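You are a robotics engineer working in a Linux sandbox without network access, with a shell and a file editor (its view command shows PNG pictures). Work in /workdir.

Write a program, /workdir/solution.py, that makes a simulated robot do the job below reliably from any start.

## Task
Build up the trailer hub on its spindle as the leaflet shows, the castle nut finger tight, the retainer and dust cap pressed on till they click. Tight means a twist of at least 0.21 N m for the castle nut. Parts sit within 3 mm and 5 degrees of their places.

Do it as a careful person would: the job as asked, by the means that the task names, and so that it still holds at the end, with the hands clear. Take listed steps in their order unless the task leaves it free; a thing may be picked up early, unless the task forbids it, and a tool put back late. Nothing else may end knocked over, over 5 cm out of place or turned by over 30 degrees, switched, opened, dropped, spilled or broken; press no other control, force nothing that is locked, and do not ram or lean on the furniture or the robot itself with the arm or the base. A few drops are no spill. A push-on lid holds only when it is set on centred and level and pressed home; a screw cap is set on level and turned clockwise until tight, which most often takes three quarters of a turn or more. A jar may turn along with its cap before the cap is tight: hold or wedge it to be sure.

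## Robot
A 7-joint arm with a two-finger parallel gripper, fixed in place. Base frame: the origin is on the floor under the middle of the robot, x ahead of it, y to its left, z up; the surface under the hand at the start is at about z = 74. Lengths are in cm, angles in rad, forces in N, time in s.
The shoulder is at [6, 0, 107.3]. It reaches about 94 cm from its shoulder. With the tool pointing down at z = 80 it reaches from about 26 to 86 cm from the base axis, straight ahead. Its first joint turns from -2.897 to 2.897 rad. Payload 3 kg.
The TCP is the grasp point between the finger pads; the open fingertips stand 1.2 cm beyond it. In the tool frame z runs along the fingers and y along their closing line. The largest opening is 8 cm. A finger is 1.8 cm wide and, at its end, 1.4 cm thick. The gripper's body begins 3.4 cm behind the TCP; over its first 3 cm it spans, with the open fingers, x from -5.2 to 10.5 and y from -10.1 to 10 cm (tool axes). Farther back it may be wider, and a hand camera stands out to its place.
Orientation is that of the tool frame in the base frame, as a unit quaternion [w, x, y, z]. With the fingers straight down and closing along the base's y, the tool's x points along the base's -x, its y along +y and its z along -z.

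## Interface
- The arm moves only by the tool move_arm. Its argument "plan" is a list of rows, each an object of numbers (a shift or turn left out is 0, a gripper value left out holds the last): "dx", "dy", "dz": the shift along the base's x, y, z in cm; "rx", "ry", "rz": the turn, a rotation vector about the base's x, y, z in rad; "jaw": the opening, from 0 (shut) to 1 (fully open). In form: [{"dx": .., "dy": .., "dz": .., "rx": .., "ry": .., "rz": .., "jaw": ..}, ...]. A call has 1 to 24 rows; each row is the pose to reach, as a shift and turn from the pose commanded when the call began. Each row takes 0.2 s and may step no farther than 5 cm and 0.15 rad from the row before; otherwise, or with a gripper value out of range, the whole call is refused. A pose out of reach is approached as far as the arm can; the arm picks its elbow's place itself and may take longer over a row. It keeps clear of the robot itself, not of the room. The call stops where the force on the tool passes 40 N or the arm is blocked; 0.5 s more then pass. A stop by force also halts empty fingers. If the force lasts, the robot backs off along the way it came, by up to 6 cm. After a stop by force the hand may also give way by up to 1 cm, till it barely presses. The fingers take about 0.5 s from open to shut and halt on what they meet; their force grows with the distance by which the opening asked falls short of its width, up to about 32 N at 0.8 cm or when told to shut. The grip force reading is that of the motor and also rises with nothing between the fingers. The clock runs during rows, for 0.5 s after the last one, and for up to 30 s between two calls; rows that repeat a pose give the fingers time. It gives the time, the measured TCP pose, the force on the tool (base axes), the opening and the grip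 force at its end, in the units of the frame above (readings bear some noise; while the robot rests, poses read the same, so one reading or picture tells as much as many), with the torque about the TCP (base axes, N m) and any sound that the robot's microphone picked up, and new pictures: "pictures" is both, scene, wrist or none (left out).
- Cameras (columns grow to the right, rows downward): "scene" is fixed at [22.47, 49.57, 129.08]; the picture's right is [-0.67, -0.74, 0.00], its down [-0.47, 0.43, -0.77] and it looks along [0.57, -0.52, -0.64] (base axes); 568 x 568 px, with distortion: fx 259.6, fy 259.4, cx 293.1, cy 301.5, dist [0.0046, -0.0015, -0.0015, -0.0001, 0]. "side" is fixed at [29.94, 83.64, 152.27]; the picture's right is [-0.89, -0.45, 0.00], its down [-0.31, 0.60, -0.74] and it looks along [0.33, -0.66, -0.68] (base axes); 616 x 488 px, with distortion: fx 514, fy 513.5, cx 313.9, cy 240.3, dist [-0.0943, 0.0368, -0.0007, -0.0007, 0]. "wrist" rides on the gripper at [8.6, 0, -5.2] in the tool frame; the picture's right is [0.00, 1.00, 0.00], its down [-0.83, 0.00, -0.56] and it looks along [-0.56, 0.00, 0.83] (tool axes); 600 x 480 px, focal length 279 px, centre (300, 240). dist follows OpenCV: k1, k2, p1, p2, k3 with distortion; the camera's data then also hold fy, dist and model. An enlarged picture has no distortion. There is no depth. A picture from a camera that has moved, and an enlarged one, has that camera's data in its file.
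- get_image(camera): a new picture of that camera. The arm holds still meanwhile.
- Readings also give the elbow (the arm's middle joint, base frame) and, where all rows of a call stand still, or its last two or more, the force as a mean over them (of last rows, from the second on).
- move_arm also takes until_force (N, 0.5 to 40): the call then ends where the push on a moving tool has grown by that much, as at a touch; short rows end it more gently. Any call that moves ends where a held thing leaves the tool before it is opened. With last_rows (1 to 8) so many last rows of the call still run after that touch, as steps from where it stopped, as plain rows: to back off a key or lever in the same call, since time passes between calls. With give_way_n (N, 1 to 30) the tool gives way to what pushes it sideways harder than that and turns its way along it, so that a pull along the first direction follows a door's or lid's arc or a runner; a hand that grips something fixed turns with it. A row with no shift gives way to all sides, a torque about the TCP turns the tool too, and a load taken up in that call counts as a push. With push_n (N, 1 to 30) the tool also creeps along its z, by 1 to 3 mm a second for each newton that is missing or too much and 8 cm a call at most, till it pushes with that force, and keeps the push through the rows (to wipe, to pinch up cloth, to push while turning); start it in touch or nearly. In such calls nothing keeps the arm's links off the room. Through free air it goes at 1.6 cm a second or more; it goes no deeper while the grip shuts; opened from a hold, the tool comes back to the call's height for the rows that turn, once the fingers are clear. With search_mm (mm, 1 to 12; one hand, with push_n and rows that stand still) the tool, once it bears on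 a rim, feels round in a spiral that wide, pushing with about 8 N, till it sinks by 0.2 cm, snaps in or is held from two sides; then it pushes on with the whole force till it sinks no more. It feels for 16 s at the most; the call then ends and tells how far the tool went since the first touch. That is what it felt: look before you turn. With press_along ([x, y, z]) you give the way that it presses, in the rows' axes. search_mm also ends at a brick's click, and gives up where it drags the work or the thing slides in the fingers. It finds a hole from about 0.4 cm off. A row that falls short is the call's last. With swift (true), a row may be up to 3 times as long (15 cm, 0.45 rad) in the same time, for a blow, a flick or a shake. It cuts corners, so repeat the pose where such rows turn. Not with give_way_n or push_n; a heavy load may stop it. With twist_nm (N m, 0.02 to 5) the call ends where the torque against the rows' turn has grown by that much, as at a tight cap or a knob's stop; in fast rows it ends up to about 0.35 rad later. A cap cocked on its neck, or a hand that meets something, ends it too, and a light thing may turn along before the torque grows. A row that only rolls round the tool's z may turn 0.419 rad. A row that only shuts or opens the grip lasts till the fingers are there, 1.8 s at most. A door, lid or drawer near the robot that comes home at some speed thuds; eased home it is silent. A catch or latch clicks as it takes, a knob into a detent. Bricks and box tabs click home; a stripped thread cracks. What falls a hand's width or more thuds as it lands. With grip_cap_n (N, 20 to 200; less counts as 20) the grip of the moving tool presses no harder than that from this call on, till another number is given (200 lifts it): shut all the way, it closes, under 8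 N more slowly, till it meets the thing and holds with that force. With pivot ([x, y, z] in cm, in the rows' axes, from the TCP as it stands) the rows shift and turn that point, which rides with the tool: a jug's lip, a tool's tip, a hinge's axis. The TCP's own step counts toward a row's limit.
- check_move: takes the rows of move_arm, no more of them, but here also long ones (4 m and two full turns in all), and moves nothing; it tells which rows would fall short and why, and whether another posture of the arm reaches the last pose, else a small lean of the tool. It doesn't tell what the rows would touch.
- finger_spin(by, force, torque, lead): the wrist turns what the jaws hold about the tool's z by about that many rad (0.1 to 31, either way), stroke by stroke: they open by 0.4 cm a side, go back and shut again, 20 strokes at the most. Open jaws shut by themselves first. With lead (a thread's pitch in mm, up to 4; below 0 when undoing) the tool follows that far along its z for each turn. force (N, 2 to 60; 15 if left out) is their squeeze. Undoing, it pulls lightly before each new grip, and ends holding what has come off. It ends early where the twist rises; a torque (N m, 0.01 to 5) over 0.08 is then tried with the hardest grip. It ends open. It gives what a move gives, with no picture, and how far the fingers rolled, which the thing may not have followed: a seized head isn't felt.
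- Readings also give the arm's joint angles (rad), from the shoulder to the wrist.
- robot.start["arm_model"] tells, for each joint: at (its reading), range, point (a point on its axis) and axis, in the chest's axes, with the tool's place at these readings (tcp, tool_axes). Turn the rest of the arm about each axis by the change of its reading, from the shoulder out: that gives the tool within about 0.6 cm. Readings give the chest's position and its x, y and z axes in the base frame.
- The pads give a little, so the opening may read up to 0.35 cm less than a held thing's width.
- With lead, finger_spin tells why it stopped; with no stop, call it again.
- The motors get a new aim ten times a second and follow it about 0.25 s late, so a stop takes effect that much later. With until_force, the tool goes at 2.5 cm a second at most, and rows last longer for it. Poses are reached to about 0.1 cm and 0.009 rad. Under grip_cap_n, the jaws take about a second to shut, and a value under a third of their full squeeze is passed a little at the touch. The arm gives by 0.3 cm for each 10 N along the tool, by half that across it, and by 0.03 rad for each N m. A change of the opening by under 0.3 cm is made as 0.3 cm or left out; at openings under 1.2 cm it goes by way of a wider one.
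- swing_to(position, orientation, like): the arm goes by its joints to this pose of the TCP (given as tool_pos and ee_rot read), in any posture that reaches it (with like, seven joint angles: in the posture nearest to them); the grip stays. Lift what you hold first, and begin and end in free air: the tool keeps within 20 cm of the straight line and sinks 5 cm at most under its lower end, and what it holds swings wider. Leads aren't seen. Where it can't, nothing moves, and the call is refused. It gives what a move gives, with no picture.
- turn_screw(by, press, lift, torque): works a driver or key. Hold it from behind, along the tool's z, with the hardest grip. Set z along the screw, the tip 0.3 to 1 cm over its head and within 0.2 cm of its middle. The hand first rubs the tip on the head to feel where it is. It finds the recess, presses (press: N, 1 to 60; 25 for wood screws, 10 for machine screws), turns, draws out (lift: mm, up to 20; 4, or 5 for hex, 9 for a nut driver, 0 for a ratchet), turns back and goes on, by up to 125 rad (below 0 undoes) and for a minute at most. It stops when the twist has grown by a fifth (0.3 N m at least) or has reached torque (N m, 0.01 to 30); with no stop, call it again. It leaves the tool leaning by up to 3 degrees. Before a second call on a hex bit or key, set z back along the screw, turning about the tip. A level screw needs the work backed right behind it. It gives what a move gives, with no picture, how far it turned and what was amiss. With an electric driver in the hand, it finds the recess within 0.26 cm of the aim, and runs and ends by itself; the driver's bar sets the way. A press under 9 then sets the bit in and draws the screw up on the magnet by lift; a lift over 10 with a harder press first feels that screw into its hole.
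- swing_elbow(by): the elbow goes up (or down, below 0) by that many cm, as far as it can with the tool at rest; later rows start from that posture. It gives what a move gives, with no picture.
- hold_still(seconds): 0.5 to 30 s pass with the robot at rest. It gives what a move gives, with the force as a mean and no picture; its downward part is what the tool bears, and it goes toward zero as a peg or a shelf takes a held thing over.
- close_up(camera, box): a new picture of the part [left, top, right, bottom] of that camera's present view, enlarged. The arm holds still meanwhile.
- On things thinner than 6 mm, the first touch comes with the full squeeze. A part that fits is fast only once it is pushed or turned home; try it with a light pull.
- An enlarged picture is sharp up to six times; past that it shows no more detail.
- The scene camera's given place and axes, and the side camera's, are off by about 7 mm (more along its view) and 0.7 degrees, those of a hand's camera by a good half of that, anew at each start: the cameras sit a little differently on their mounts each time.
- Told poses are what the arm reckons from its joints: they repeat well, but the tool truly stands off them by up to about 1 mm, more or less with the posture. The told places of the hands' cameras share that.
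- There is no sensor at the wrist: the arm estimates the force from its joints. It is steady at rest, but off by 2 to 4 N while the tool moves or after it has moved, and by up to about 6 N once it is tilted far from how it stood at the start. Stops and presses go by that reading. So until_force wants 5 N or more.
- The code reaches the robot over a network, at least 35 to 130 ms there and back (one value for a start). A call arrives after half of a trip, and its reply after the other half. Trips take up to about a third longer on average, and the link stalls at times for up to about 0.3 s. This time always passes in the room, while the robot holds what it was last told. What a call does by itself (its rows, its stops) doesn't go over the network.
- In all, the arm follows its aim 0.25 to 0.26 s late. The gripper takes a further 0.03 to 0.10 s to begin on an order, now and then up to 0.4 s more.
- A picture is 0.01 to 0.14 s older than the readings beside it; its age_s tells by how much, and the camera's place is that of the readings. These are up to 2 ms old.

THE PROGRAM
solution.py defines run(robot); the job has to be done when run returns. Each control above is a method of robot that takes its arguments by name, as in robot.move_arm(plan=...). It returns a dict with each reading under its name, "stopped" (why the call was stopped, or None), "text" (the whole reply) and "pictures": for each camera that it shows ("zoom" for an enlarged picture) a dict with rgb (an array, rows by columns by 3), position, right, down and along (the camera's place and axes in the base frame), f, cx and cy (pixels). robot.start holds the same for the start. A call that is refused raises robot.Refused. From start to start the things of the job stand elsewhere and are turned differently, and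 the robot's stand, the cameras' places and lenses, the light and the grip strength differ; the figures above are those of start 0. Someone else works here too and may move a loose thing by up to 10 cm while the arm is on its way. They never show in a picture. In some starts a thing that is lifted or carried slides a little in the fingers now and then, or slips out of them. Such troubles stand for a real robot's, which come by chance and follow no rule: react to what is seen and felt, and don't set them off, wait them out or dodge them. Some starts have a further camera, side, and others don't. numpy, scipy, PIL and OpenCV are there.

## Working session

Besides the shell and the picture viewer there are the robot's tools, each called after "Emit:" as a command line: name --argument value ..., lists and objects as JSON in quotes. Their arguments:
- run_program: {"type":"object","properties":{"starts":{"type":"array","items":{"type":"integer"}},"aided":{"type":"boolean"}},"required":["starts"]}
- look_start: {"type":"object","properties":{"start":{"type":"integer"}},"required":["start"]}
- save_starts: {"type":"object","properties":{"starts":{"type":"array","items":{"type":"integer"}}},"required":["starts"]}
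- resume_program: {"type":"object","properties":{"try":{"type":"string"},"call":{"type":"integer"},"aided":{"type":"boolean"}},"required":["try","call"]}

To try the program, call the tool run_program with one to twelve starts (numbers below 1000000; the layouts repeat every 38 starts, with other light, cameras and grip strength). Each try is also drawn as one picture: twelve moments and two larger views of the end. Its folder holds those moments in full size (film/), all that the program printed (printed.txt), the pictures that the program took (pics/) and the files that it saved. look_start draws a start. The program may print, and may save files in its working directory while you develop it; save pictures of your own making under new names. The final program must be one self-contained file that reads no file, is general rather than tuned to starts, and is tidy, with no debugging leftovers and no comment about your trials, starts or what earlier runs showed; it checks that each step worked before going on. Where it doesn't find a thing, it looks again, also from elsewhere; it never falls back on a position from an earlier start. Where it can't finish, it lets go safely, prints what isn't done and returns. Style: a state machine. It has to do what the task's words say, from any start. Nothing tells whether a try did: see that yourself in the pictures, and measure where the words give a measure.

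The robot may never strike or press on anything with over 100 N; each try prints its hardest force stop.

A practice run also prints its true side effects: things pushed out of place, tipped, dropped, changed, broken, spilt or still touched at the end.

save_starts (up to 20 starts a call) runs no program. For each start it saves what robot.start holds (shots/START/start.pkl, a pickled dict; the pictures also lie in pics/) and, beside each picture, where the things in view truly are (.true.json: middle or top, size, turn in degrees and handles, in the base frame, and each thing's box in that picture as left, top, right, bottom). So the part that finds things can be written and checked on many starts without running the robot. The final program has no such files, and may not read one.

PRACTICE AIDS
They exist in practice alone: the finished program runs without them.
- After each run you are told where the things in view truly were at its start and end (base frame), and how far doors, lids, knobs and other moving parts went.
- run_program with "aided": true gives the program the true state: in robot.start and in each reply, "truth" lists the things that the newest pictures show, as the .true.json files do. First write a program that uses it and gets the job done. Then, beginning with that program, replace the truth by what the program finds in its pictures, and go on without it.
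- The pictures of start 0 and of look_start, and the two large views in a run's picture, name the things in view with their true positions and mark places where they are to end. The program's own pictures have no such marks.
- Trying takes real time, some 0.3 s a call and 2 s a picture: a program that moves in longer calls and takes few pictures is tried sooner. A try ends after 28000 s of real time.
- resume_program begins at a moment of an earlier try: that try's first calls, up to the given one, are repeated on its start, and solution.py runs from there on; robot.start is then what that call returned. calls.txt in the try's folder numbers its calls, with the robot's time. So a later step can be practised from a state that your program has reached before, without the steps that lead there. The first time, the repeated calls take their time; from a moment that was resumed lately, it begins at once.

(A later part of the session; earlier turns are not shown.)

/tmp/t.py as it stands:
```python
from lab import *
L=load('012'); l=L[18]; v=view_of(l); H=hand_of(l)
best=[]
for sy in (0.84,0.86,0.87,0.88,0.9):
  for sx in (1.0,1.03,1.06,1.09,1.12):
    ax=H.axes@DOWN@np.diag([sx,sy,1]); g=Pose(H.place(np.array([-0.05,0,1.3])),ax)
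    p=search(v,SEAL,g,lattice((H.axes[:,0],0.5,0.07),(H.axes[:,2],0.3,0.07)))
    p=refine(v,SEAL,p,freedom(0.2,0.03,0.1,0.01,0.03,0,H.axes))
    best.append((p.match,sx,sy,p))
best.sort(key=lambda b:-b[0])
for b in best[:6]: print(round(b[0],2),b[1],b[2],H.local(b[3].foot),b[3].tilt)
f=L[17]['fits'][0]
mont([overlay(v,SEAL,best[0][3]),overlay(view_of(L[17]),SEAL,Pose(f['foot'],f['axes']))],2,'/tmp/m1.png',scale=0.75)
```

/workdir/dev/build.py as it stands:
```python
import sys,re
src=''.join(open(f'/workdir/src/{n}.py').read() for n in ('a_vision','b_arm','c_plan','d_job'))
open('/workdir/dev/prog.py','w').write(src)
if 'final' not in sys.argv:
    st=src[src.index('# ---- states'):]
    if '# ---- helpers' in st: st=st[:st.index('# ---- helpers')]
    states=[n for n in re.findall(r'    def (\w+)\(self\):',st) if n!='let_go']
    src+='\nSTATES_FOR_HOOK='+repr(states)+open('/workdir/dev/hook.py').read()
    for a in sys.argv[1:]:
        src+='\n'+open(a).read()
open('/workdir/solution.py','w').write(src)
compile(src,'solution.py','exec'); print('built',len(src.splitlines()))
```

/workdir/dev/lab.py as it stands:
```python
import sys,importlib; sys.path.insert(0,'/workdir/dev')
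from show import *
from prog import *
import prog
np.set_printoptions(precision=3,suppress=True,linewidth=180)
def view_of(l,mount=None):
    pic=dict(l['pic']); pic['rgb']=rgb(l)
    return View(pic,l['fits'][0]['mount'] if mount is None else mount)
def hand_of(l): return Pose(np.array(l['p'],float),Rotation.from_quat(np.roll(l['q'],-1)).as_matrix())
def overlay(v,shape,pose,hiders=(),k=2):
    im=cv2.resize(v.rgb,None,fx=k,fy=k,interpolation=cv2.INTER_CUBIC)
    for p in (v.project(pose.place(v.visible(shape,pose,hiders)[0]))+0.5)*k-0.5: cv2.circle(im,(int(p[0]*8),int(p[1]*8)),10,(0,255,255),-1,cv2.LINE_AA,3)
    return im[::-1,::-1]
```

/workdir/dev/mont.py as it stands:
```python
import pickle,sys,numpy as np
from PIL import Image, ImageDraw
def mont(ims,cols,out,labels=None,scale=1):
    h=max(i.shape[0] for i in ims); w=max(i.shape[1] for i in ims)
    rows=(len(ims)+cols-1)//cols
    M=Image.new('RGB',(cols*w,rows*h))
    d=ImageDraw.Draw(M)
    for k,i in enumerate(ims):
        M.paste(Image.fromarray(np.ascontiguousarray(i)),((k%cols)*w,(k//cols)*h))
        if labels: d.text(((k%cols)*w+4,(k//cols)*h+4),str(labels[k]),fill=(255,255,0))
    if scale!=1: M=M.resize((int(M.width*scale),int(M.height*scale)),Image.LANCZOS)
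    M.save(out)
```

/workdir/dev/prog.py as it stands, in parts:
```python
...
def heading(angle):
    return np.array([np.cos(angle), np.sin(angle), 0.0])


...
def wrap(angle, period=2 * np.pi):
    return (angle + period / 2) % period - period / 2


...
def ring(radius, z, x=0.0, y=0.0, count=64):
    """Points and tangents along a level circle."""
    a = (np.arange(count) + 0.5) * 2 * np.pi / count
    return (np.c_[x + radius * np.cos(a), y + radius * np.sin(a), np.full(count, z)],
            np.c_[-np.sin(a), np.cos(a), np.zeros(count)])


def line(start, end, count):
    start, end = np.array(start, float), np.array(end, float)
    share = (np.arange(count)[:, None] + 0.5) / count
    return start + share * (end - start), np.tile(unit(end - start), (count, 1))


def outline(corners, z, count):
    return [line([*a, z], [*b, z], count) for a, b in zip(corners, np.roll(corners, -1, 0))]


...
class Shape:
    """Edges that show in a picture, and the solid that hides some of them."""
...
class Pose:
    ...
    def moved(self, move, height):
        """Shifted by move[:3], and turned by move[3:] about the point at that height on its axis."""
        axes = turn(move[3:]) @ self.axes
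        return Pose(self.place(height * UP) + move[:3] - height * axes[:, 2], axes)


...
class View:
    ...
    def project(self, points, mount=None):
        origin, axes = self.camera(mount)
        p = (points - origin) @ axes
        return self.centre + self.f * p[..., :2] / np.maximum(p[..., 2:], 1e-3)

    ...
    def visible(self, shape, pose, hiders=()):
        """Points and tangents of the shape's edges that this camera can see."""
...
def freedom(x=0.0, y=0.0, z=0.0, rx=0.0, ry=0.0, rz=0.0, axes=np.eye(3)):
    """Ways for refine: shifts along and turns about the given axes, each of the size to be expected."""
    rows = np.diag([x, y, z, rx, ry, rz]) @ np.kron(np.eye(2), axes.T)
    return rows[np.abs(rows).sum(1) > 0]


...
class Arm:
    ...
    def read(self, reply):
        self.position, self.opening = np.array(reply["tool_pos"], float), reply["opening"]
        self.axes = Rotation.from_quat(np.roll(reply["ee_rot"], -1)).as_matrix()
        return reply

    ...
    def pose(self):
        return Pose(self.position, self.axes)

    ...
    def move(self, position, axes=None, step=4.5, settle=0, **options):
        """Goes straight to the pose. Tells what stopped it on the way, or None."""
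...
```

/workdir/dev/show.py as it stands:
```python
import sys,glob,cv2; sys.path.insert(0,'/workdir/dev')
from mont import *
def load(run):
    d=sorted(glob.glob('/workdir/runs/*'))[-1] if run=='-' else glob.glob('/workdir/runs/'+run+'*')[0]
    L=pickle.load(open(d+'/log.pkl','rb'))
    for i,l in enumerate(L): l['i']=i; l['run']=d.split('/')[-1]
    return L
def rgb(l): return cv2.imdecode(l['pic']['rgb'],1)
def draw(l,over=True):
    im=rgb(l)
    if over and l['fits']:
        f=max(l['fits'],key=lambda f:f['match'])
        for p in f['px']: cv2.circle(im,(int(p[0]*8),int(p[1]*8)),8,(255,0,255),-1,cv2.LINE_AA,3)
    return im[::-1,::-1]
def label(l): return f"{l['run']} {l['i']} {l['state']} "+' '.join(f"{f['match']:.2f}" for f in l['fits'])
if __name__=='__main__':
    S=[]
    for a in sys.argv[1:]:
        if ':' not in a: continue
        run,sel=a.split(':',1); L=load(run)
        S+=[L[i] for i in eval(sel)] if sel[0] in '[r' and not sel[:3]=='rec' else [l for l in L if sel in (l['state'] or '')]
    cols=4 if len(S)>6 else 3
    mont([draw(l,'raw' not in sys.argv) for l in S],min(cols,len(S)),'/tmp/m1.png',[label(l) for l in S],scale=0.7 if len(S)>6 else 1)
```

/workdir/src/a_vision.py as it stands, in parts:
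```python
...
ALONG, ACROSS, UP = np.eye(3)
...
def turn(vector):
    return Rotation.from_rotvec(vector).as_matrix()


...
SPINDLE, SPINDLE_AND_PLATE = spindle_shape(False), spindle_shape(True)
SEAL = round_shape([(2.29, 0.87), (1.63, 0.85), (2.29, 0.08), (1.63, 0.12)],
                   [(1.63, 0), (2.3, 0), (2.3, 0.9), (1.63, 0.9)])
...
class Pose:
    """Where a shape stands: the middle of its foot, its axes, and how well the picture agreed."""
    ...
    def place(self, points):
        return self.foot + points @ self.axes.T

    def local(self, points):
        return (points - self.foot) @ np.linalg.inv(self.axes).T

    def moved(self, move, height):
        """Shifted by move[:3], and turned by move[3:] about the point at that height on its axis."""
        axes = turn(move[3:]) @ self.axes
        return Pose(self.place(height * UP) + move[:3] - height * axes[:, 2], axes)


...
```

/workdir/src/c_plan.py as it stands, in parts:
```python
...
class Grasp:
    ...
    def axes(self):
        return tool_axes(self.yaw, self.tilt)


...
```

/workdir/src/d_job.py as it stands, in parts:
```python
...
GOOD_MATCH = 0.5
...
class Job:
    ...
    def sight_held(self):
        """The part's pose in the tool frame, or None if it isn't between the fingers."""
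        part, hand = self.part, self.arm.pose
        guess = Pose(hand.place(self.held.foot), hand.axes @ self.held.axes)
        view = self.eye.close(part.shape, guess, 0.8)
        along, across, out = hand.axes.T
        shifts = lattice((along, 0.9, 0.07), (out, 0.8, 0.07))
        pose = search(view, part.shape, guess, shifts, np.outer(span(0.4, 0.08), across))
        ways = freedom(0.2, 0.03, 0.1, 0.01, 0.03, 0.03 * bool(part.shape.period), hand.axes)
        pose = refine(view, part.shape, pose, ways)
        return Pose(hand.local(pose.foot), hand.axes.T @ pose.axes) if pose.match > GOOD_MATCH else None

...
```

View /tmp/m1.png

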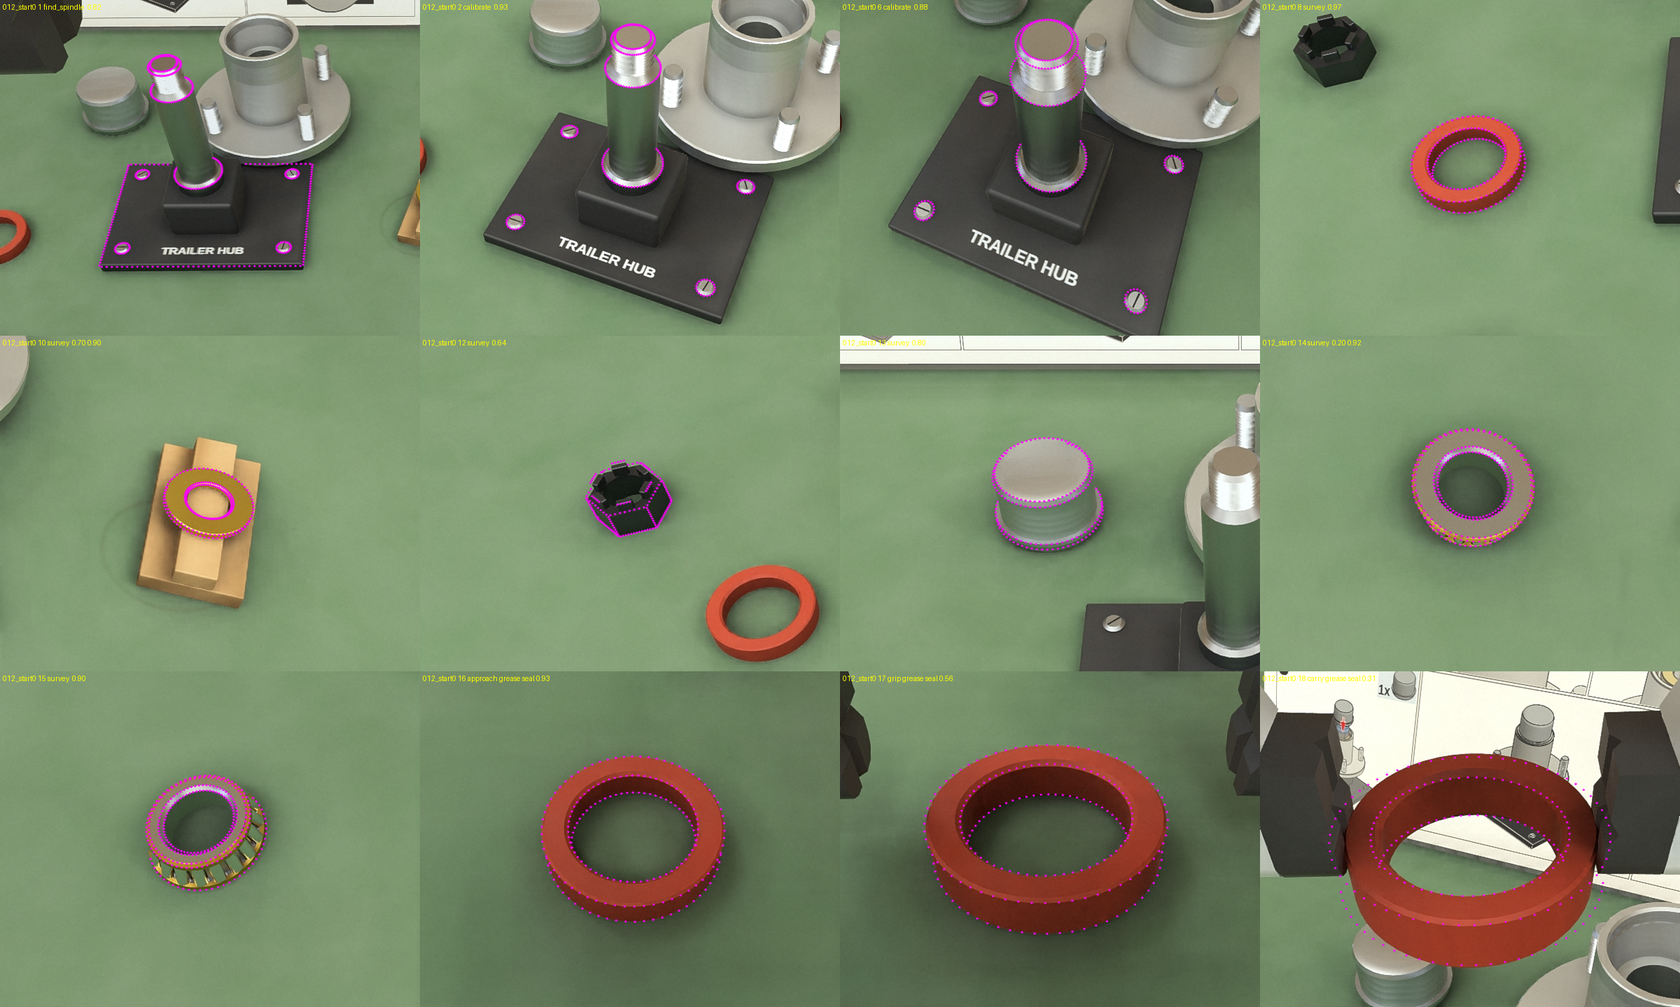

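```bash
cd /workdir && cp /tmp/t.py dev/t.py && python dev/t.py
```

```text
0.69 1.0 0.88 [-0.167 -0.028  1.813] 0.009302587279122955
0.64 1.0 0.87 [-0.095 -0.031  1.763] 0.009446431436403313
0.59 1.0 0.86 [-0.007 -0.035  1.707] 0.011513028257007228
0.55 1.03 0.86 [-0.002 -0.034  1.704] 0.02451705235008888
0.54 1.0 0.84 [ 0.175 -0.042  1.59 ] 0.01967909646354264
0.51 1.0 0.9 [-0.115  0.037  1.75 ] 0.013113907855780005
```

View /tmp/m1.png

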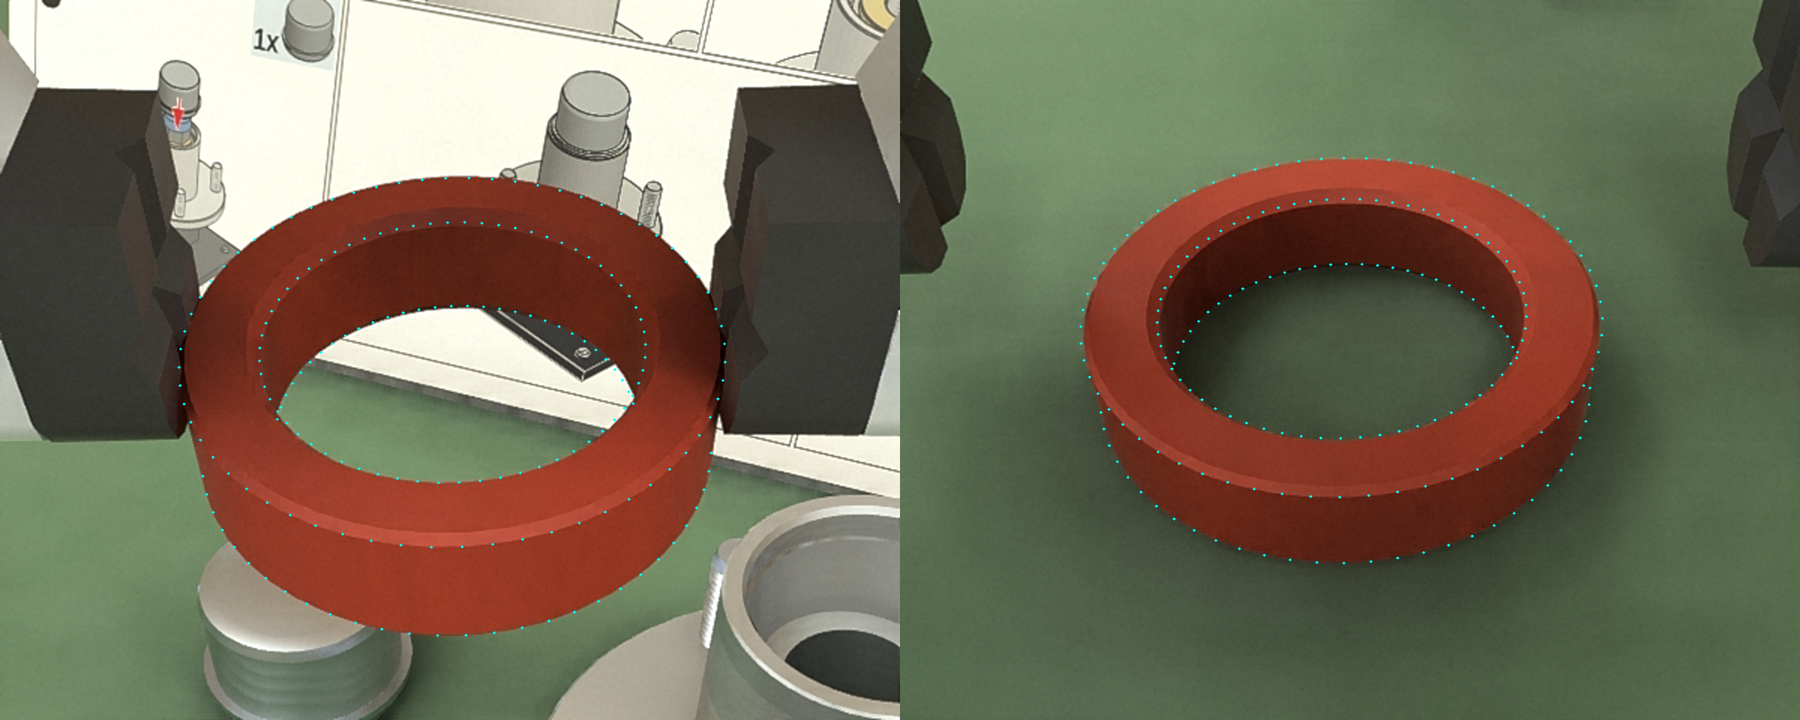

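```bash
cd /workdir && python - <<'EOF'
s=open('src/a_vision.py').read()
s=s.replace("[(2.29, 0.87), (1.63, 0.85), (2.29, 0.08), (1.63, 0.12)]","[(2.3, 0.84), (2.24, 0.9), (1.73, 0.9), (1.63, 0.8), (2.3, 0.06), (1.63, 0.1)]")
s=s.replace('''        axes = turn(move[3:]) @ self.axes
        return Pose(self.place(height * UP) + move[:3] - height * axes[:, 2], axes)''','''        axes = turn(move[3:]) @ self.axes
        return Pose(self.place(height * UP) + move[:3] - height * axes[:, 2], axes)''')
open('src/a_vision.py','w').write(s)
s=open('src/d_job.py').read()
s=s.replace('''        guess = Pose(hand.place(self.held.foot), hand.axes @ self.held.axes)
''','''        squash = np.diag([1, min((self.arm.opening + 0.06) / part.width, 1) if part.squash else 1, 1])
        guess = Pose(hand.place(self.held.foot), hand.axes @ squash @ self.held.axes)
''')
s=s.replace('''        return Pose(hand.local(pose.foot), hand.axes.T @ pose.axes) if pose.match > GOOD_MATCH else None''','''        axes = np.linalg.inv(hand.axes @ squash) @ pose.axes
        return Pose(hand.local(pose.foot), axes) if pose.match > GOOD_MATCH else None''')
open('src/d_job.py','w').write(s)
EOF
echo "GOOD_MATCH = 0.25" > dev/o_lenient.py; python dev/build.py dev/o_lenient.py
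```

```text
built 1106
```

Emit:
run_program --starts '[0]' --aided true

```text
start 0: the program ran to its end; ended at 305 s after 200 calls; force stops 0; side effects: none; picture: runs/013_start0/film.png
truly, at the start (base frame, cm): grease seal middle [65.9, 40.1, 74.4], turned -76.0 degrees; taper bearing middle [54.8, 38.3, 74.7], turned -135.0 degrees; wheel hub middle [78.3, 21.4, 78.0], turned 174.0 degrees; taper bearing middle [53.0, 20.4, 74.8], turned 64.0 degrees; spindle washer middle [68.8, 8.2, 75.7], turned 73.0 degrees; castle nut middle [72.2, 47.2, 74.9], turned 79.0 degrees; nut retainer middle [51.6, 10.5, 74.5], turned 12.0 degrees; dust cap middle [79.3, 34.3, 75.6], turned 13.0 degrees
truly, at the end (base frame, cm): grease seal middle [63.2, 41.8, 74.5], turned 165.0 degrees; taper bearing middle [68.0, 25.0, 79.5], turned -158.0 degrees; wheel hub middle [68.0, 25.0, 82.4], turned 164.0 degrees; taper bearing middle [68.0, 25.0, 85.0], turned 61.0 degrees; spindle washer middle [68.0, 25.1, 85.9], turned 129.0 degrees; castle nut middle [67.5, 23.7, 87.5], turned -66.0 degrees; nut retainer middle [51.6, 10.5, 74.5], turned 12.0 degrees; dust cap middle [79.3, 34.3, 75.6], turned 13.0 degrees; washer rest middle [68.8, 8.2, 74.8], turned -17.0 degrees; leaflet middle [100.6, 30.0, 87.3], turned -90.0 degrees
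 s 0.40 err [ 0.02 -0.07  0.  ] true tilt 0
[161] t=229.5 set_down castle nut p [72.18 47.08 77.79] op 2.81 held [0.17 0.   1.75] [-0.12  0.   -0.99]
[166] t=238.1 survey castle nut p [58.26 46.97 75.8 ] op 4.51
[169] t=242.4 choose castle nut p [ 44.08  25.   109.99] op 4.51
[169] t=242.4 approach castle nut p [ 44.08  25.   109.99] op 4.51
    fit[50] NUT [58.31 47.03 74.  ] tilt 0.0 m 0.40 s 0.48 err [0.01 0.03 0.  ] true tilt 0
    grasp yaw -0.01 tilt 0.0 shift [-0.  -0.   1.8] room 5.7
[173] t=247.9 grip castle nut p [58.25 46.94 82.8 ] op 4.91
    fit[51] NUT [58.28 47.03 74.  ] tilt 0.0 m 0.25 s 0.39 err [-0.02  0.03  0.  ] true tilt 0
[175] t=251.4 recover castle nut p [58.35 47.04 77.32] op 4.91
[177] t=255.0 survey castle nut p [58.31 47.05 93.09] op 4.51
    fit[53] NUT [58.28 47.05 74.  ] tilt 0.0 m 0.67 s 0.59 err [-0.02  0.05  0.  ] true tilt 0
[180] t=257.3 choose castle nut p [ 44.04  24.98 110.04] op 4.51
[180] t=257.3 approach castle nut p [ 44.04  24.98 110.04] op 4.51
    fit[54] NUT [58.33 47.01 74.  ] tilt 0.0 m 0.35 s 0.47 err [0.03 0.01 0.  ] true tilt 0
    grasp yaw 0.11 tilt 0.0 shift [-0.  -0.   1.8] room 5.7
[184] t=263.2 grip castle nut p [58.22 47.03 82.77] op 4.91
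    fit[55] NUT [58.3  47.02 74.  ] tilt 0.0 m 0.44 s 0.38 err [-0.    0.02  0.  ] true tilt 0
[190] t=271.8 carry castle nut p [58.27 46.99 77.74] op 2.81 held [-0.03 -0.    1.87] [ 0.  0. -1.]
    fit[56] NUT [68.38 25.12 91.02] tilt 0.8 m 0.56 s 0.46 err [ 0.29  0.13 -0.28] true tilt 0
[193] t=275.8 put_on castle nut p [68.11 25.02 93.18] op 2.81 held [-0.29  0.    2.16] [-0.01  0.   -1.  ]
      195 move_arm {'until_force': 6} p [67.9, 24.98, 88.71] F [4.7, 1.5, -3.1] op 2.8 {'stopped': "stopped in row 8: the force on the tool changed by as much as was asked; the commanded pose now lies on the row's line, as far along as the tool got"}
[195] t=279.7 screw castle nut p [67.9  24.98 88.71] op 2.8 held [-0.29  0.    2.16] [-0.01  0.   -1.  ]
      196 finger_spin {'by': 31, 'force': 15, 'torque': 0.35, 'lead': 1.5} p [67.65, 24.53, 89.75] F [-0.1, -0.3, 0.4] op 1.72 {'stopped': 'the grip shut on nothing', 'fingers rolled': 2.269}
[197] t=301.9 inspect castle nut p [67.65 24.53 89.75] op 4.52
    fit[57] NUT [68.15 24.95 86.33] tilt 0.9 m 0.20 s 0.15 err [ 0.66  1.25 -0.27] true tilt 38
   !! GiveUp the castle nut isn't in its place
Stopped: the castle nut isn't in its place. Not fitted: castle nut, nut retainer, dust cap.
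END t 305.3 calls 200 pictures 58 cpu 26
```

```bash
cd /workdir && sed -n 20,130p runs/013_start0/printed.txt | grep -v -e choose -e survey | cut -c1-170
```

```text
    fit[15] NARROW_END_UP [54.78 38.36 74.  ] tilt 0.0 m 0.90 s 0.66 err [-0.02  0.06  0.05] true tilt 0
    leaflet [22.75 -0.    0.  ]
[24] t=28.1 approach grease seal p [ 44.07  24.95 109.99] op 7.99
    fit[16] SEAL [65.94 40.07 74.  ] tilt 0.0 m 0.89 s 0.71 err [ 0.04 -0.03  0.05] true tilt 0
    grasp yaw 0.52 tilt 0.0 shift [-0.   -0.    1.35] room 2.0
[28] t=36.9 grip grease seal p [65.87 40.14 82.3 ] op 6.59
    fit[17] SEAL [65.93 40.04 74.  ] tilt 0.0 m 0.67 s 0.66 err [ 0.03 -0.06  0.05] true tilt 0
[34] t=45.9 carry grease seal p [65.93 40.1  77.38] op 4.14 held [ 0.01 -0.    1.43] [-0.01  0.   -1.  ]
    fit[18] SEAL [68.69 25.32 91.21] tilt 19.1 m 0.23 s 0.17 err [  2.92 -14.73  17.23] true tilt 0
[37] t=49.9 recover grease seal p [68.07 25.07 93.23] op 4.14 held [ 0.01 -0.    1.43] [-0.01  0.   -1.  ]
    fit[20] SEAL [65.91 40.17 74.  ] tilt 0.0 m 0.87 s 0.78 err [0.01 0.07 0.05] true tilt 0
[42] t=54.5 approach grease seal p [ 44.05  24.94 109.96] op 6.15
    fit[21] SEAL [65.96 40.1  74.  ] tilt 0.0 m 0.89 s 0.71 err [ 0.06 -0.    0.05] true tilt 0
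    grasp yaw 0.52 tilt 0.0 shift [-0.   -0.    1.35] room 2.0
[46] t=61.0 grip grease seal p [65.94 40.13 82.39] op 6.55
    fit[22] SEAL [65.94 40.06 74.  ] tilt 0.0 m 0.75 s 0.65 err [ 0.04 -0.04  0.05] true tilt 0
[52] t=69.3 carry grease seal p [65.94 40.02 77.35] op 4.17 held [-0.03 -0.    1.36] [ 0. -0. -1.]
    fit[23] SEAL [68.72 25.32 91.19] tilt 18.3 m 0.26 s 0.18 err [  5.65 -16.42  17.11] true tilt 180
[55] t=73.3 put_on grease seal p [68.08 25.09 93.16] op 4.14 held [-0.67 -0.03  1.98] [-0.32  0.   -0.95]
[59] t=82.1 inspect grease seal p [66.83 24.59 84.05] op 6.15
    fit[24] SEAL [68.16 25.08 77.42] tilt 3.2 m 0.25 s 0.28 err [  4.98 -16.71   3.37] true tilt 180
[64] t=87.8 approach inner bearing p [ 44.    24.91 110.04] op 6.15
    fit[26] NARROW_END_UP [54.79 38.32 74.  ] tilt 0.0 m 0.81 s 0.68 err [-0.01  0.02  0.05] true tilt 0
    grasp yaw 0.00 tilt 0.0 shift [-0.   -0.    1.35] room 4.0
[68] t=94.2 grip inner bearing p [54.79 38.29 82.37] op 6.45
    fit[27] NARROW_END_UP [54.76 38.28 74.  ] tilt 0.0 m 0.56 s 0.62 err [-0.04 -0.02  0.05] true tilt 0
[74] t=102.7 carry inner bearing p [54.74 38.26 77.33] op 4.28 held [-0.01  0.    1.34] [ 0. -0. -1.]
    fit[28] NARROW_END_UP [68.18 25.06 91.68] tilt 0.3 m 0.70 s 0.61 err [ 0.07  0.06 -0.07] true tilt 0
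[77] t=106.5 put_on inner bearing p [68.07 25.03 93.08] op 4.28 held [-0.11 -0.01  1.4 ] [ 0. -0. -1.]
[81] t=115.2 inspect inner bearing p [67.93 25.01 84.08] op 5.98
    fit[29] NARROW_END_UP [68.04 25.02 78.69] tilt 0.7 m 0.79 s 0.72 err [ 0.04  0.03 -0.06] true tilt 1
    fit[31] HUB [78.35 21.48 74.  ] tilt 0.0 m 0.86 s 0.67 err [0.05 0.08 0.  ] true tilt 0
[87] t=120.6 approach wheel hub p [ 44.07  24.87 109.92] op 5.98
    fit[32] HUB [78.32 21.37 74.  ] tilt 0.0 m 0.89 s 0.66 err [ 0.02 -0.03  0.  ] true tilt 0
    grasp yaw 0.26 tilt 0.0 shift [-0.  -0.   6.8] room 2.5
[91] t=127.4 grip wheel hub p [78.34 21.43 87.73] op 7.69
    fit[33] HUB [78.28 21.35 74.  ] tilt 0.0 m 0.86 s 0.66 err [-0.02 -0.05  0.  ] true tilt 0
[97] t=136.2 carry wheel hub p [78.19 21.36 82.74] op 5.66 held [-0.02 -0.    6.84] [ 0.  0. -1.]
    fit[34] HUB [68.16 25.09 89.6 ] tilt 0.4 m 0.82 s 0.64 err [ 0.04 -0.03 -0.1 ] true tilt 0
[100] t=139.4 put_on wheel hub p [68.07 25.06 96.46] op 5.66 held [-0.09 -0.02  6.86] [ 0.01  0.   -1.  ]
      103 move_arm {'until_force': 10} p [68.05, 25.05, 85.17] F [1.9, -1.0, -6.2] op 5.66 {'stopped': "stopped in row 20: the force on the tool changed by as much as was
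[104] t=151.5 inspect wheel hub p [68.05 25.08 85.22] op 7.27
    fit[35] HUB [68.07 25.   78.37] tilt 0.3 m 0.90 s 0.64 err [ 0.09 -0.   -0.03] true tilt 0
[109] t=156.6 approach outer bearing p [ 44.04  24.92 110.05] op 7.27
    fit[37] WIDE_END_UP [52.95 20.36 74.  ] tilt 0.0 m 0.90 s 0.65 err [-0.05 -0.04 -0.05] true tilt 180
    grasp yaw 0.00 tilt 0.0 shift [-0.  -0.   1.8] room 4.1
[113] t=161.7 grip outer bearing p [53.05 20.43 82.81] op 6.36
    fit[38] WIDE_END_UP [52.96 20.36 74.  ] tilt 0.0 m 0.85 s 0.67 err [-0.04 -0.04 -0.05] true tilt 180
[119] t=170.8 carry outer bearing p [52.94 20.45 77.76] op 4.3 held [-0.01 -0.    1.73] [ 0.  0. -1.]
    fit[39] WIDE_END_UP [68.14 25.11 91.33] tilt 0.2 m 0.76 s 0.56 err [ 0.04  0.01 -0.02] true tilt 180
[122] t=174.4 put_on outer bearing p [68.09 25.11 93.08] op 4.3 held [-0.05 -0.02  1.75] [ 0.  0. -1.]
[125] t=180.1 inspect outer bearing p [67.98 25.01 87.65] op 6.01
    fit[40] WIDE_END_UP [68.04 24.99 84.24] tilt 0.3 m 0.91 s 0.73 err [ 0.04 -0.01 -0.01] true tilt 180
[130] t=185.0 approach spindle washer p [ 44.09  24.9  110.01] op 6.01
    fit[42] WASHER [69.64  7.86 74.  ] tilt 0.0 m 0.41 s 0.50 err [ 0.84 -0.34 -0.65] true tilt 0
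    fit[42] WASHER [68.78  8.27 75.6 ] tilt 0.0 m 0.88 s 0.57 err [-0.02  0.07  0.05] true tilt 0
    grasp yaw -0.69 tilt 0.0 shift [-0.    0.    0.95] room 1.1
[134] t=191.5 grip spindle washer p [68.98  8.25 83.47] op 5.7
    fit[43] WASHER [70.33  7.48 74.  ] tilt 0.0 m 0.43 s 0.44 err [ 1.53 -0.72 -0.65] true tilt 0
    fit[43] WASHER [68.77  8.3  75.6 ] tilt 0.0 m 0.93 s 0.55 err [-0.03  0.1   0.05] true tilt 0
[140] t=200.7 carry spindle washer p [68.73  8.37 78.59] op 3.58 held [-0.06  0.    0.91] [ 0.  0. -1.]
    fit[44] WASHER [68.21 25.11 92.24] tilt 0.3 m 0.68 s 0.58 err [ 0.01  0.01 -0.01] true tilt 0
[143] t=204.6 put_on spindle washer p [68.11 25.09 93.17] op 3.58 held [-0.11 -0.02  0.93] [ 0.01 -0.   -1.  ]
[146] t=209.6 inspect spindle washer p [67.9  25.03 87.66] op 5.39
    fit[45] WASHER [68.1  25.05 85.62] tilt 0.7 m 0.70 s 0.67 err [ 0.1   0.05 -0.13] true tilt 0
[151] t=214.4 approach castle nut p [ 44.04  24.91 110.02] op 5.39
    fit[47] NUT [72.17 47.21 74.  ] tilt 0.0 m 0.46 s 0.46 err [-0.03  0.01  0.  ] true tilt 0
    grasp yaw 0.23 tilt 0.12 shift [-0.  -0.   1.8] room 2.0
[155] t=220.1 grip castle nut p [72.1  47.29 82.89] op 4.89
    fit[48] NUT [72.22 47.13 74.  ] tilt 0.0 m 0.38 s 0.40 err [ 0.02 -0.07  0.  ] true tilt 0
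[161] t=229.5 set_down castle nut p [72.18 47.08 77.79] op 2.81 held [0.17 0.   1.75] [-0.12  0.   -0.99]
[169] t=242.4 approach castle nut p [ 44.08  25.   109.99] op 4.51
    fit[50] NUT [58.31 47.03 74.  ] tilt 0.0 m 0.40 s 0.48 err [0.01 0.03 0.  ] true tilt 0
    grasp yaw -0.01 tilt 0.0 shift [-0.  -0.   1.8] room 5.7
[173] t=247.9 grip castle nut p [58.25 46.94 82.8 ] op 4.91
    fit[51] NUT [58.28 47.03 74.  ] tilt 0.0 m 0.25 s 0.39 err [-0.02  0.03  0.  ] true tilt 0
[175] t=251.4 recover castle nut p [58.35 47.04 77.32] op 4.91
    fit[53] NUT [58.28 47.05 74.  ] tilt 0.0 m 0.67 s 0.59 err [-0.02  0.05  0.  ] true tilt 0
[180] t=257.3 approach castle nut p [ 44.04  24.98 110.04] op 4.51
    fit[54] NUT [58.33 47.01 74.  ] tilt 0.0 m 0.35 s 0.47 err [0.03 0.01 0.  ] true tilt 0
    grasp yaw 0.11 tilt 0.0 shift [-0.  -0.   1.8] room 5.7
[184] t=263.2 grip castle nut p [58.22 47.03 82.77] op 4.91
    fit[55] NUT [58.3  47.02 74.  ] tilt 0.0 m 0.44 s 0.38 err [-0.    0.02  0.  ] true tilt 0
[190] t=271.8 carry castle nut p [58.27 46.99 77.74] op 2.81 held [-0.03 -0.    1.87] [ 0.  0. -1.]
    fit[56] NUT [68.38 25.12 91.02] tilt 0.8 m 0.56 s 0.46 err [ 0.29  0.13 -0.28] true tilt 0
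[193] t=275.8 put_on castle nut p [68.11 25.02 93.18] op 2.81 held [-0.29  0.    2.16] [-0.01  0.   -1.  ]
      195 move_arm {'until_force': 6} p [67.9, 24.98, 88.71] F [4.7, 1.5, -3.1] op 2.8 {'stopped': "stopped in row 8: the force on the tool changed by as much as was aske
[195] t=279.7 screw castle nut p [67.9  24.98 88.71] op 2.8 held [-0.29  0.    2.16] [-0.01  0.   -1.  ]
      196 finger_spin {'by': 31, 'force': 15, 'torque': 0.35, 'lead': 1.5} p [67.65, 24.53, 89.75] F [-0.1, -0.3, 0.4] op 1.72 {'stopped': 'the grip shut on nothing', 'fi
[197] t=301.9 inspect castle nut p [67.65 24.53 89.75] op 4.52
    fit[57] NUT [68.15 24.95 86.33] tilt 0.9 m 0.20 s 0.15 err [ 0.66  1.25 -0.27] true tilt 38
   !! GiveUp the castle nut isn't in its place
Stopped: the castle nut isn't in its place. Not fitted: castle nut, nut retainer, dust cap.
END t 305.3 calls 200 pictures 58 cpu 26
```

```bash
cd /workdir && python dev/show.py "013:carry" "013:inspect"
```

```text
(no output)
```

View /tmp/m1.png

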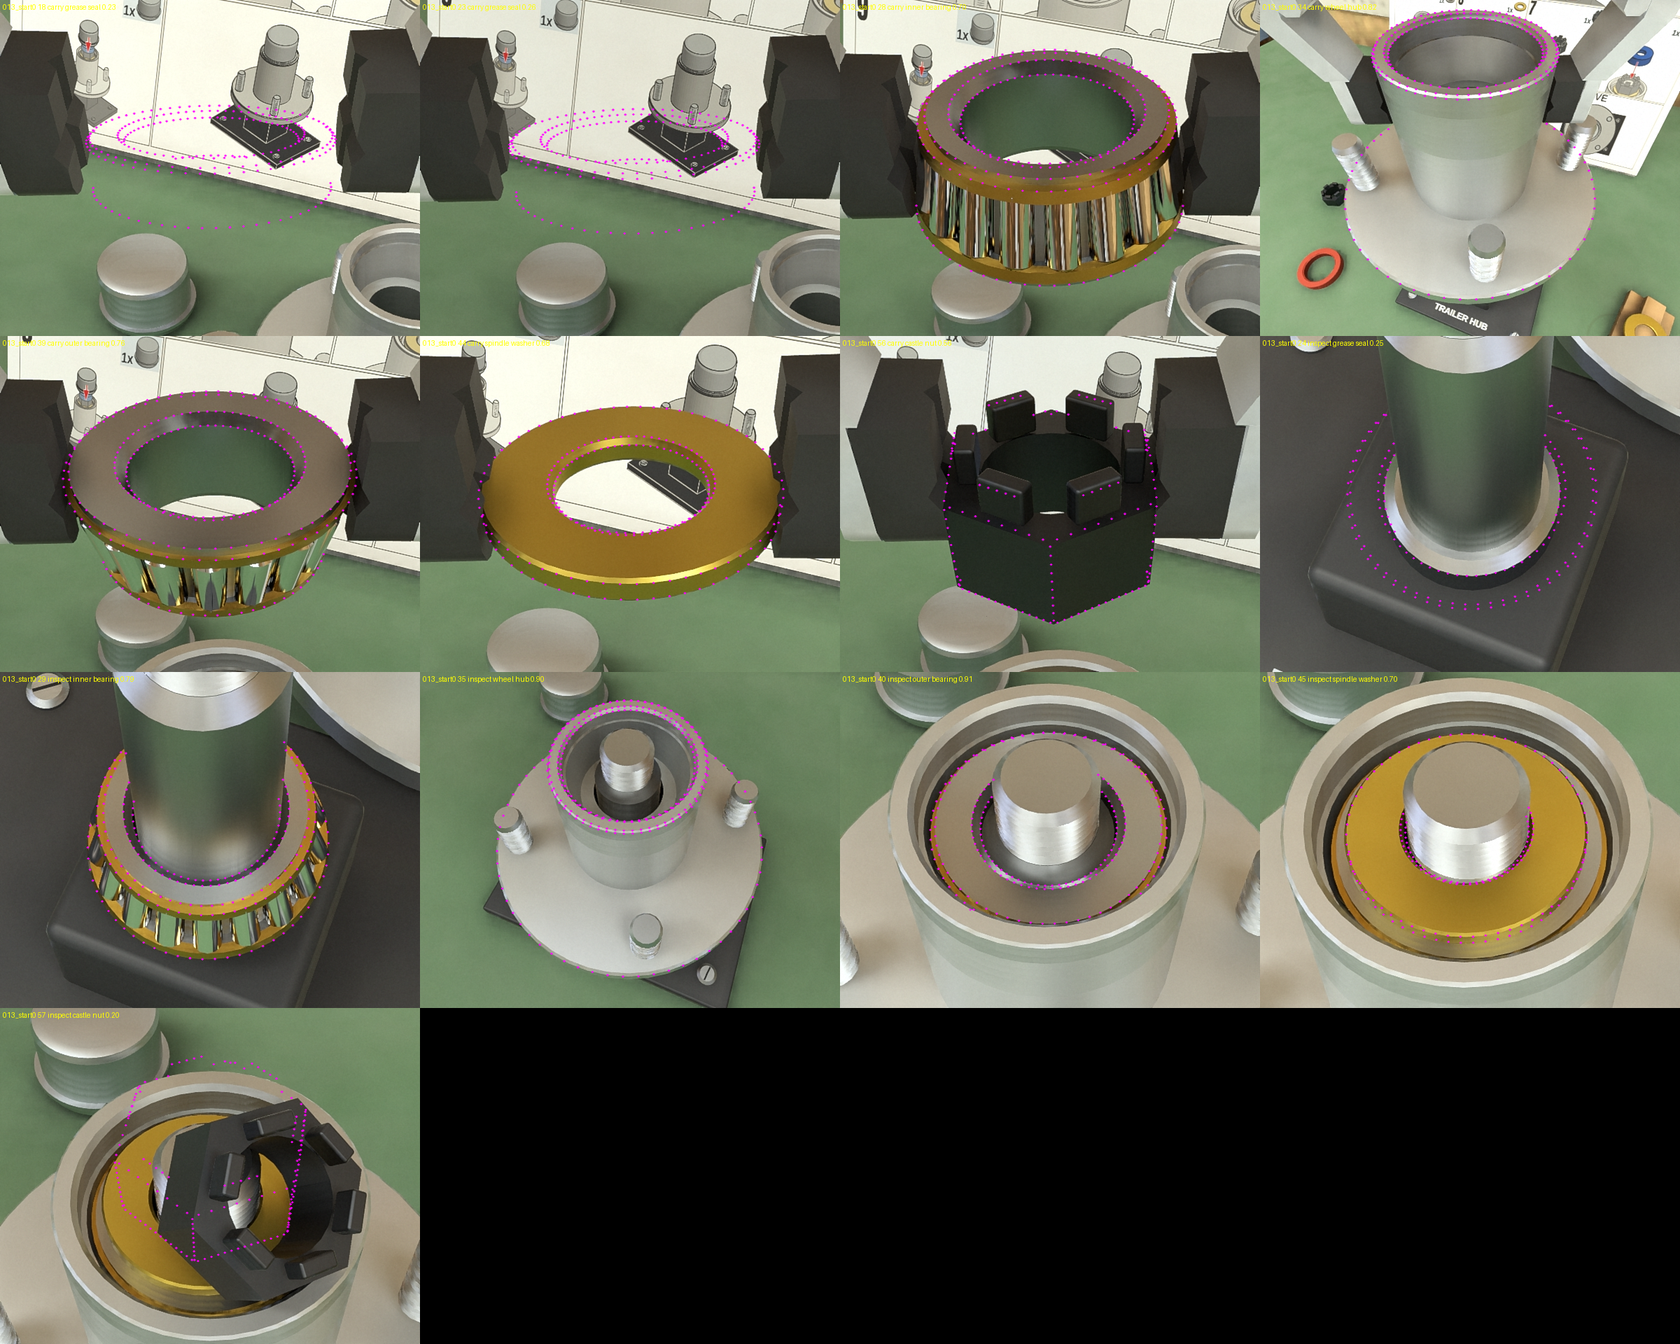

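```bash
cd /workdir && cat > dev/t.py <<'EOF'
from lab import *
L=load('013')
ims=[]
for i in (56,55,54):
    im=rgb(L[i]).astype(float); im=(np.clip(im/90,0,1)**0.6*255).astype(np.uint8); ims.append(im[::-1,::-1])
mont(ims,3,'/tmp/m1.png',scale=1.0)
EOF
python dev/t.py
```

```text
(no output)
```

View /tmp/m1.png

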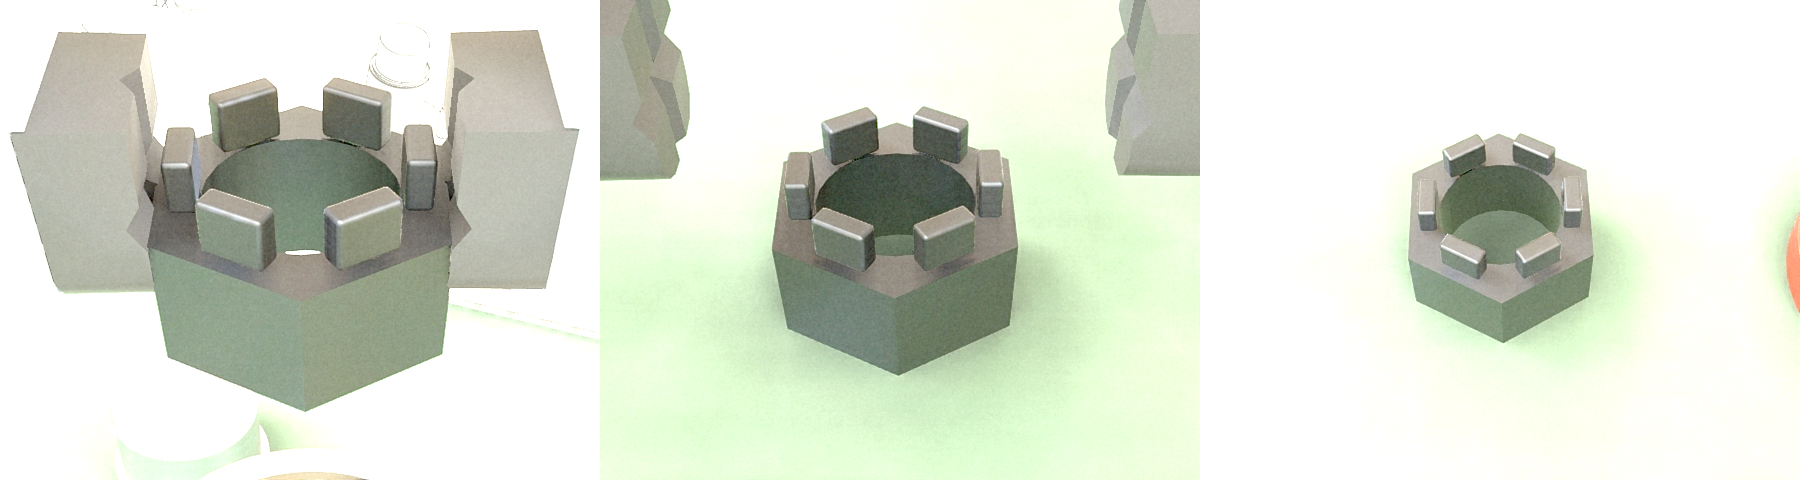

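```bash
cd /workdir && cat >> dev/lab.py <<'EOF'
def visible_mask(v,shape,pose,hiders=()):
    pts=v.visible(shape,pose,hiders)[0]
    keys={tuple(p) for p in pts}
    return np.array([tuple(p) in keys for p in shape.points])
def fit_params(make,par,sig,items,reaches=(8,6,4,3,3,2,2)):
    """items: (view,pose,ways)"""
    par=np.array(par,float); sig=np.array(sig,float); p0=par.copy(); xs=[np.zeros(len(w)) for _,_,w in items]
    for reach in reaches:
        sh=make(par); C=[]
        for (v,pose,w),x in zip(items,xs):
            P=pose.moved(x@w,sh.height/2); m=visible_mask(v,sh,P)
            px,n=v.normals(P,sh.points[m],sh.tangents[m]); o,ok=v.edges(px,n,reach)
            C.append((np.where(m)[0][ok],(px+o[:,None]*n)[ok],n[ok],m.sum()))
        J=[(make(par+0.01*e).points-sh.points)/0.01 for e in np.eye(len(par))]
        def res(z,parts=False):
            pts=sh.points+np.tensordot(z[:len(par)]-par,J,1); k=len(par); R=[]
            for (v,pose,w),(idx,t,n,_) in zip(items,C):
                x=z[k:k+len(w)]; k+=len(w)
                R.append(((v.project(pose.moved(x@w,sh.height/2).place(pts[idx]))-t)*n).sum(1))
            return R if parts else np.concatenate(R+[(z[:len(par)]-p0)/sig*0.5,z[len(par):]*0.5])
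        z=least_squares(res,np.r_[par,np.concatenate(xs)],loss='cauchy',f_scale=0.3*reach,max_nfev=8).x
        R=res(z,True); k=len(par); par=z[:k]
        for i,x in enumerate(xs): xs[i]=z[k:k+len(x)]; k+=len(x)
    sh=make(par)
    return par,[pose.moved(x@w,sh.height/2) for (v,pose,w),x in zip(items,xs)],[round((np.abs(r)<1.2).sum()/c[3],2) for r,c in zip(R,C)],(R,C)
EOF
cat > dev/t.py <<'EOF'
from lab import *
L=load('013')
def make(p):
    h,bore,r1,r2,w,top=p; R=1.674
    normals=np.array([heading(k*np.pi/3)[:2] for k in range(6)])
    corners=np.array([R*heading((k+0.5)*np.pi/3)[:2] for k in range(6)])
    edges=outline(corners,0.0,14)+outline(corners,h,10)+[line([*c,0],[*c,h],10) for c in corners]+[ring(bore,h,count=40),ring(bore,0,count=40)]
    for n in normals:
        t=w*np.array([-n[1],n[0]]); b=np.array([r1*n-t,r1*n+t,r2*n+t,r2*n-t])
        edges+=[line([*b[0],top],[*b[1],top],5),line([*b[2],top],[*b[3],top],5)]+[line([*c,h+0.05],[*c,top-0.05],3) for c in b]
    def inside(q):
        out,z=(q[...,:2]@normals.T).max(-1),q[...,2]; sq=(q[...,:2]**2).sum(-1)
        return (out<1.42)&(sq>(bore+0.03)**2)&(z>0.03)&(z<h-0.03)|(out>r1+0.02)&(out<r2-0.02)&(sq-out**2<(w-0.02)**2)&(z>h-0.05)&(z<top-0.02)
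    return Shape(edges,inside,R,1.8,np.pi/3)
items=[]
for i in (47,48,50,51,54,55):
    f=L[i]['fits'][0]; t=[t for t in L[i]['truth'] if 'castle' in t['name']][0]
    items.append((view_of(L[i]),Pose(f['foot'],turn(np.radians(t['yaw'])*UP)),freedom(0.1,0.1,0.03,0,0,0.02)))
    print(np.degrees(wrap(Pose(f['foot'],f['axes']).yaw-np.radians(t['yaw']),np.pi/3)).round(1),end=' ')
f=L[56]['fits'][0]; items.append((view_of(L[56]),Pose(f['foot']-[0.29,0.13,-0.28],f['axes']),freedom(0.1,0.1,0.1,0.01,0.01,0.02)))
par,P,m,_=fit_params(make,[1.3,0.98,1.03,1.3,0.37,1.78],[0.1]*6,items)
print(par,m); print([p.foot for p in P]); print([t for t in L[56]['truth'] if 'castle' in t['name']][0]['centre'])
for it in items: it[0].rgb=(np.clip(it[0].rgb/120,0,1)**0.6*255).astype(np.uint8)
mont([overlay(items[k][0],make(par),P[k])[100:900,200:1000] for k in (6,5)],2,'/tmp/m1.png')
EOF
python dev/t.py
```

```text
0.0 -7.5 -0.0 2.9 0.1 -0.7 [1.312 0.981 1.    1.283 0.321 1.793] [np.float64(0.91), np.float64(0.89), np.float64(0.89), np.float64(0.87), np.float64(0.9), np.float64(0.89), np.float64(0.87)]
[array([72.258, 47.298, 73.783]), array([72.26 , 47.301, 73.868]), array([58.391, 47.109, 73.764]), array([58.398, 47.103, 73.848]), array([58.407, 47.097, 73.761]), array([58.392, 47.113, 73.848]), array([68.253, 25.07 , 91.168])]
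[68.1, 25.0, 92.2]
```

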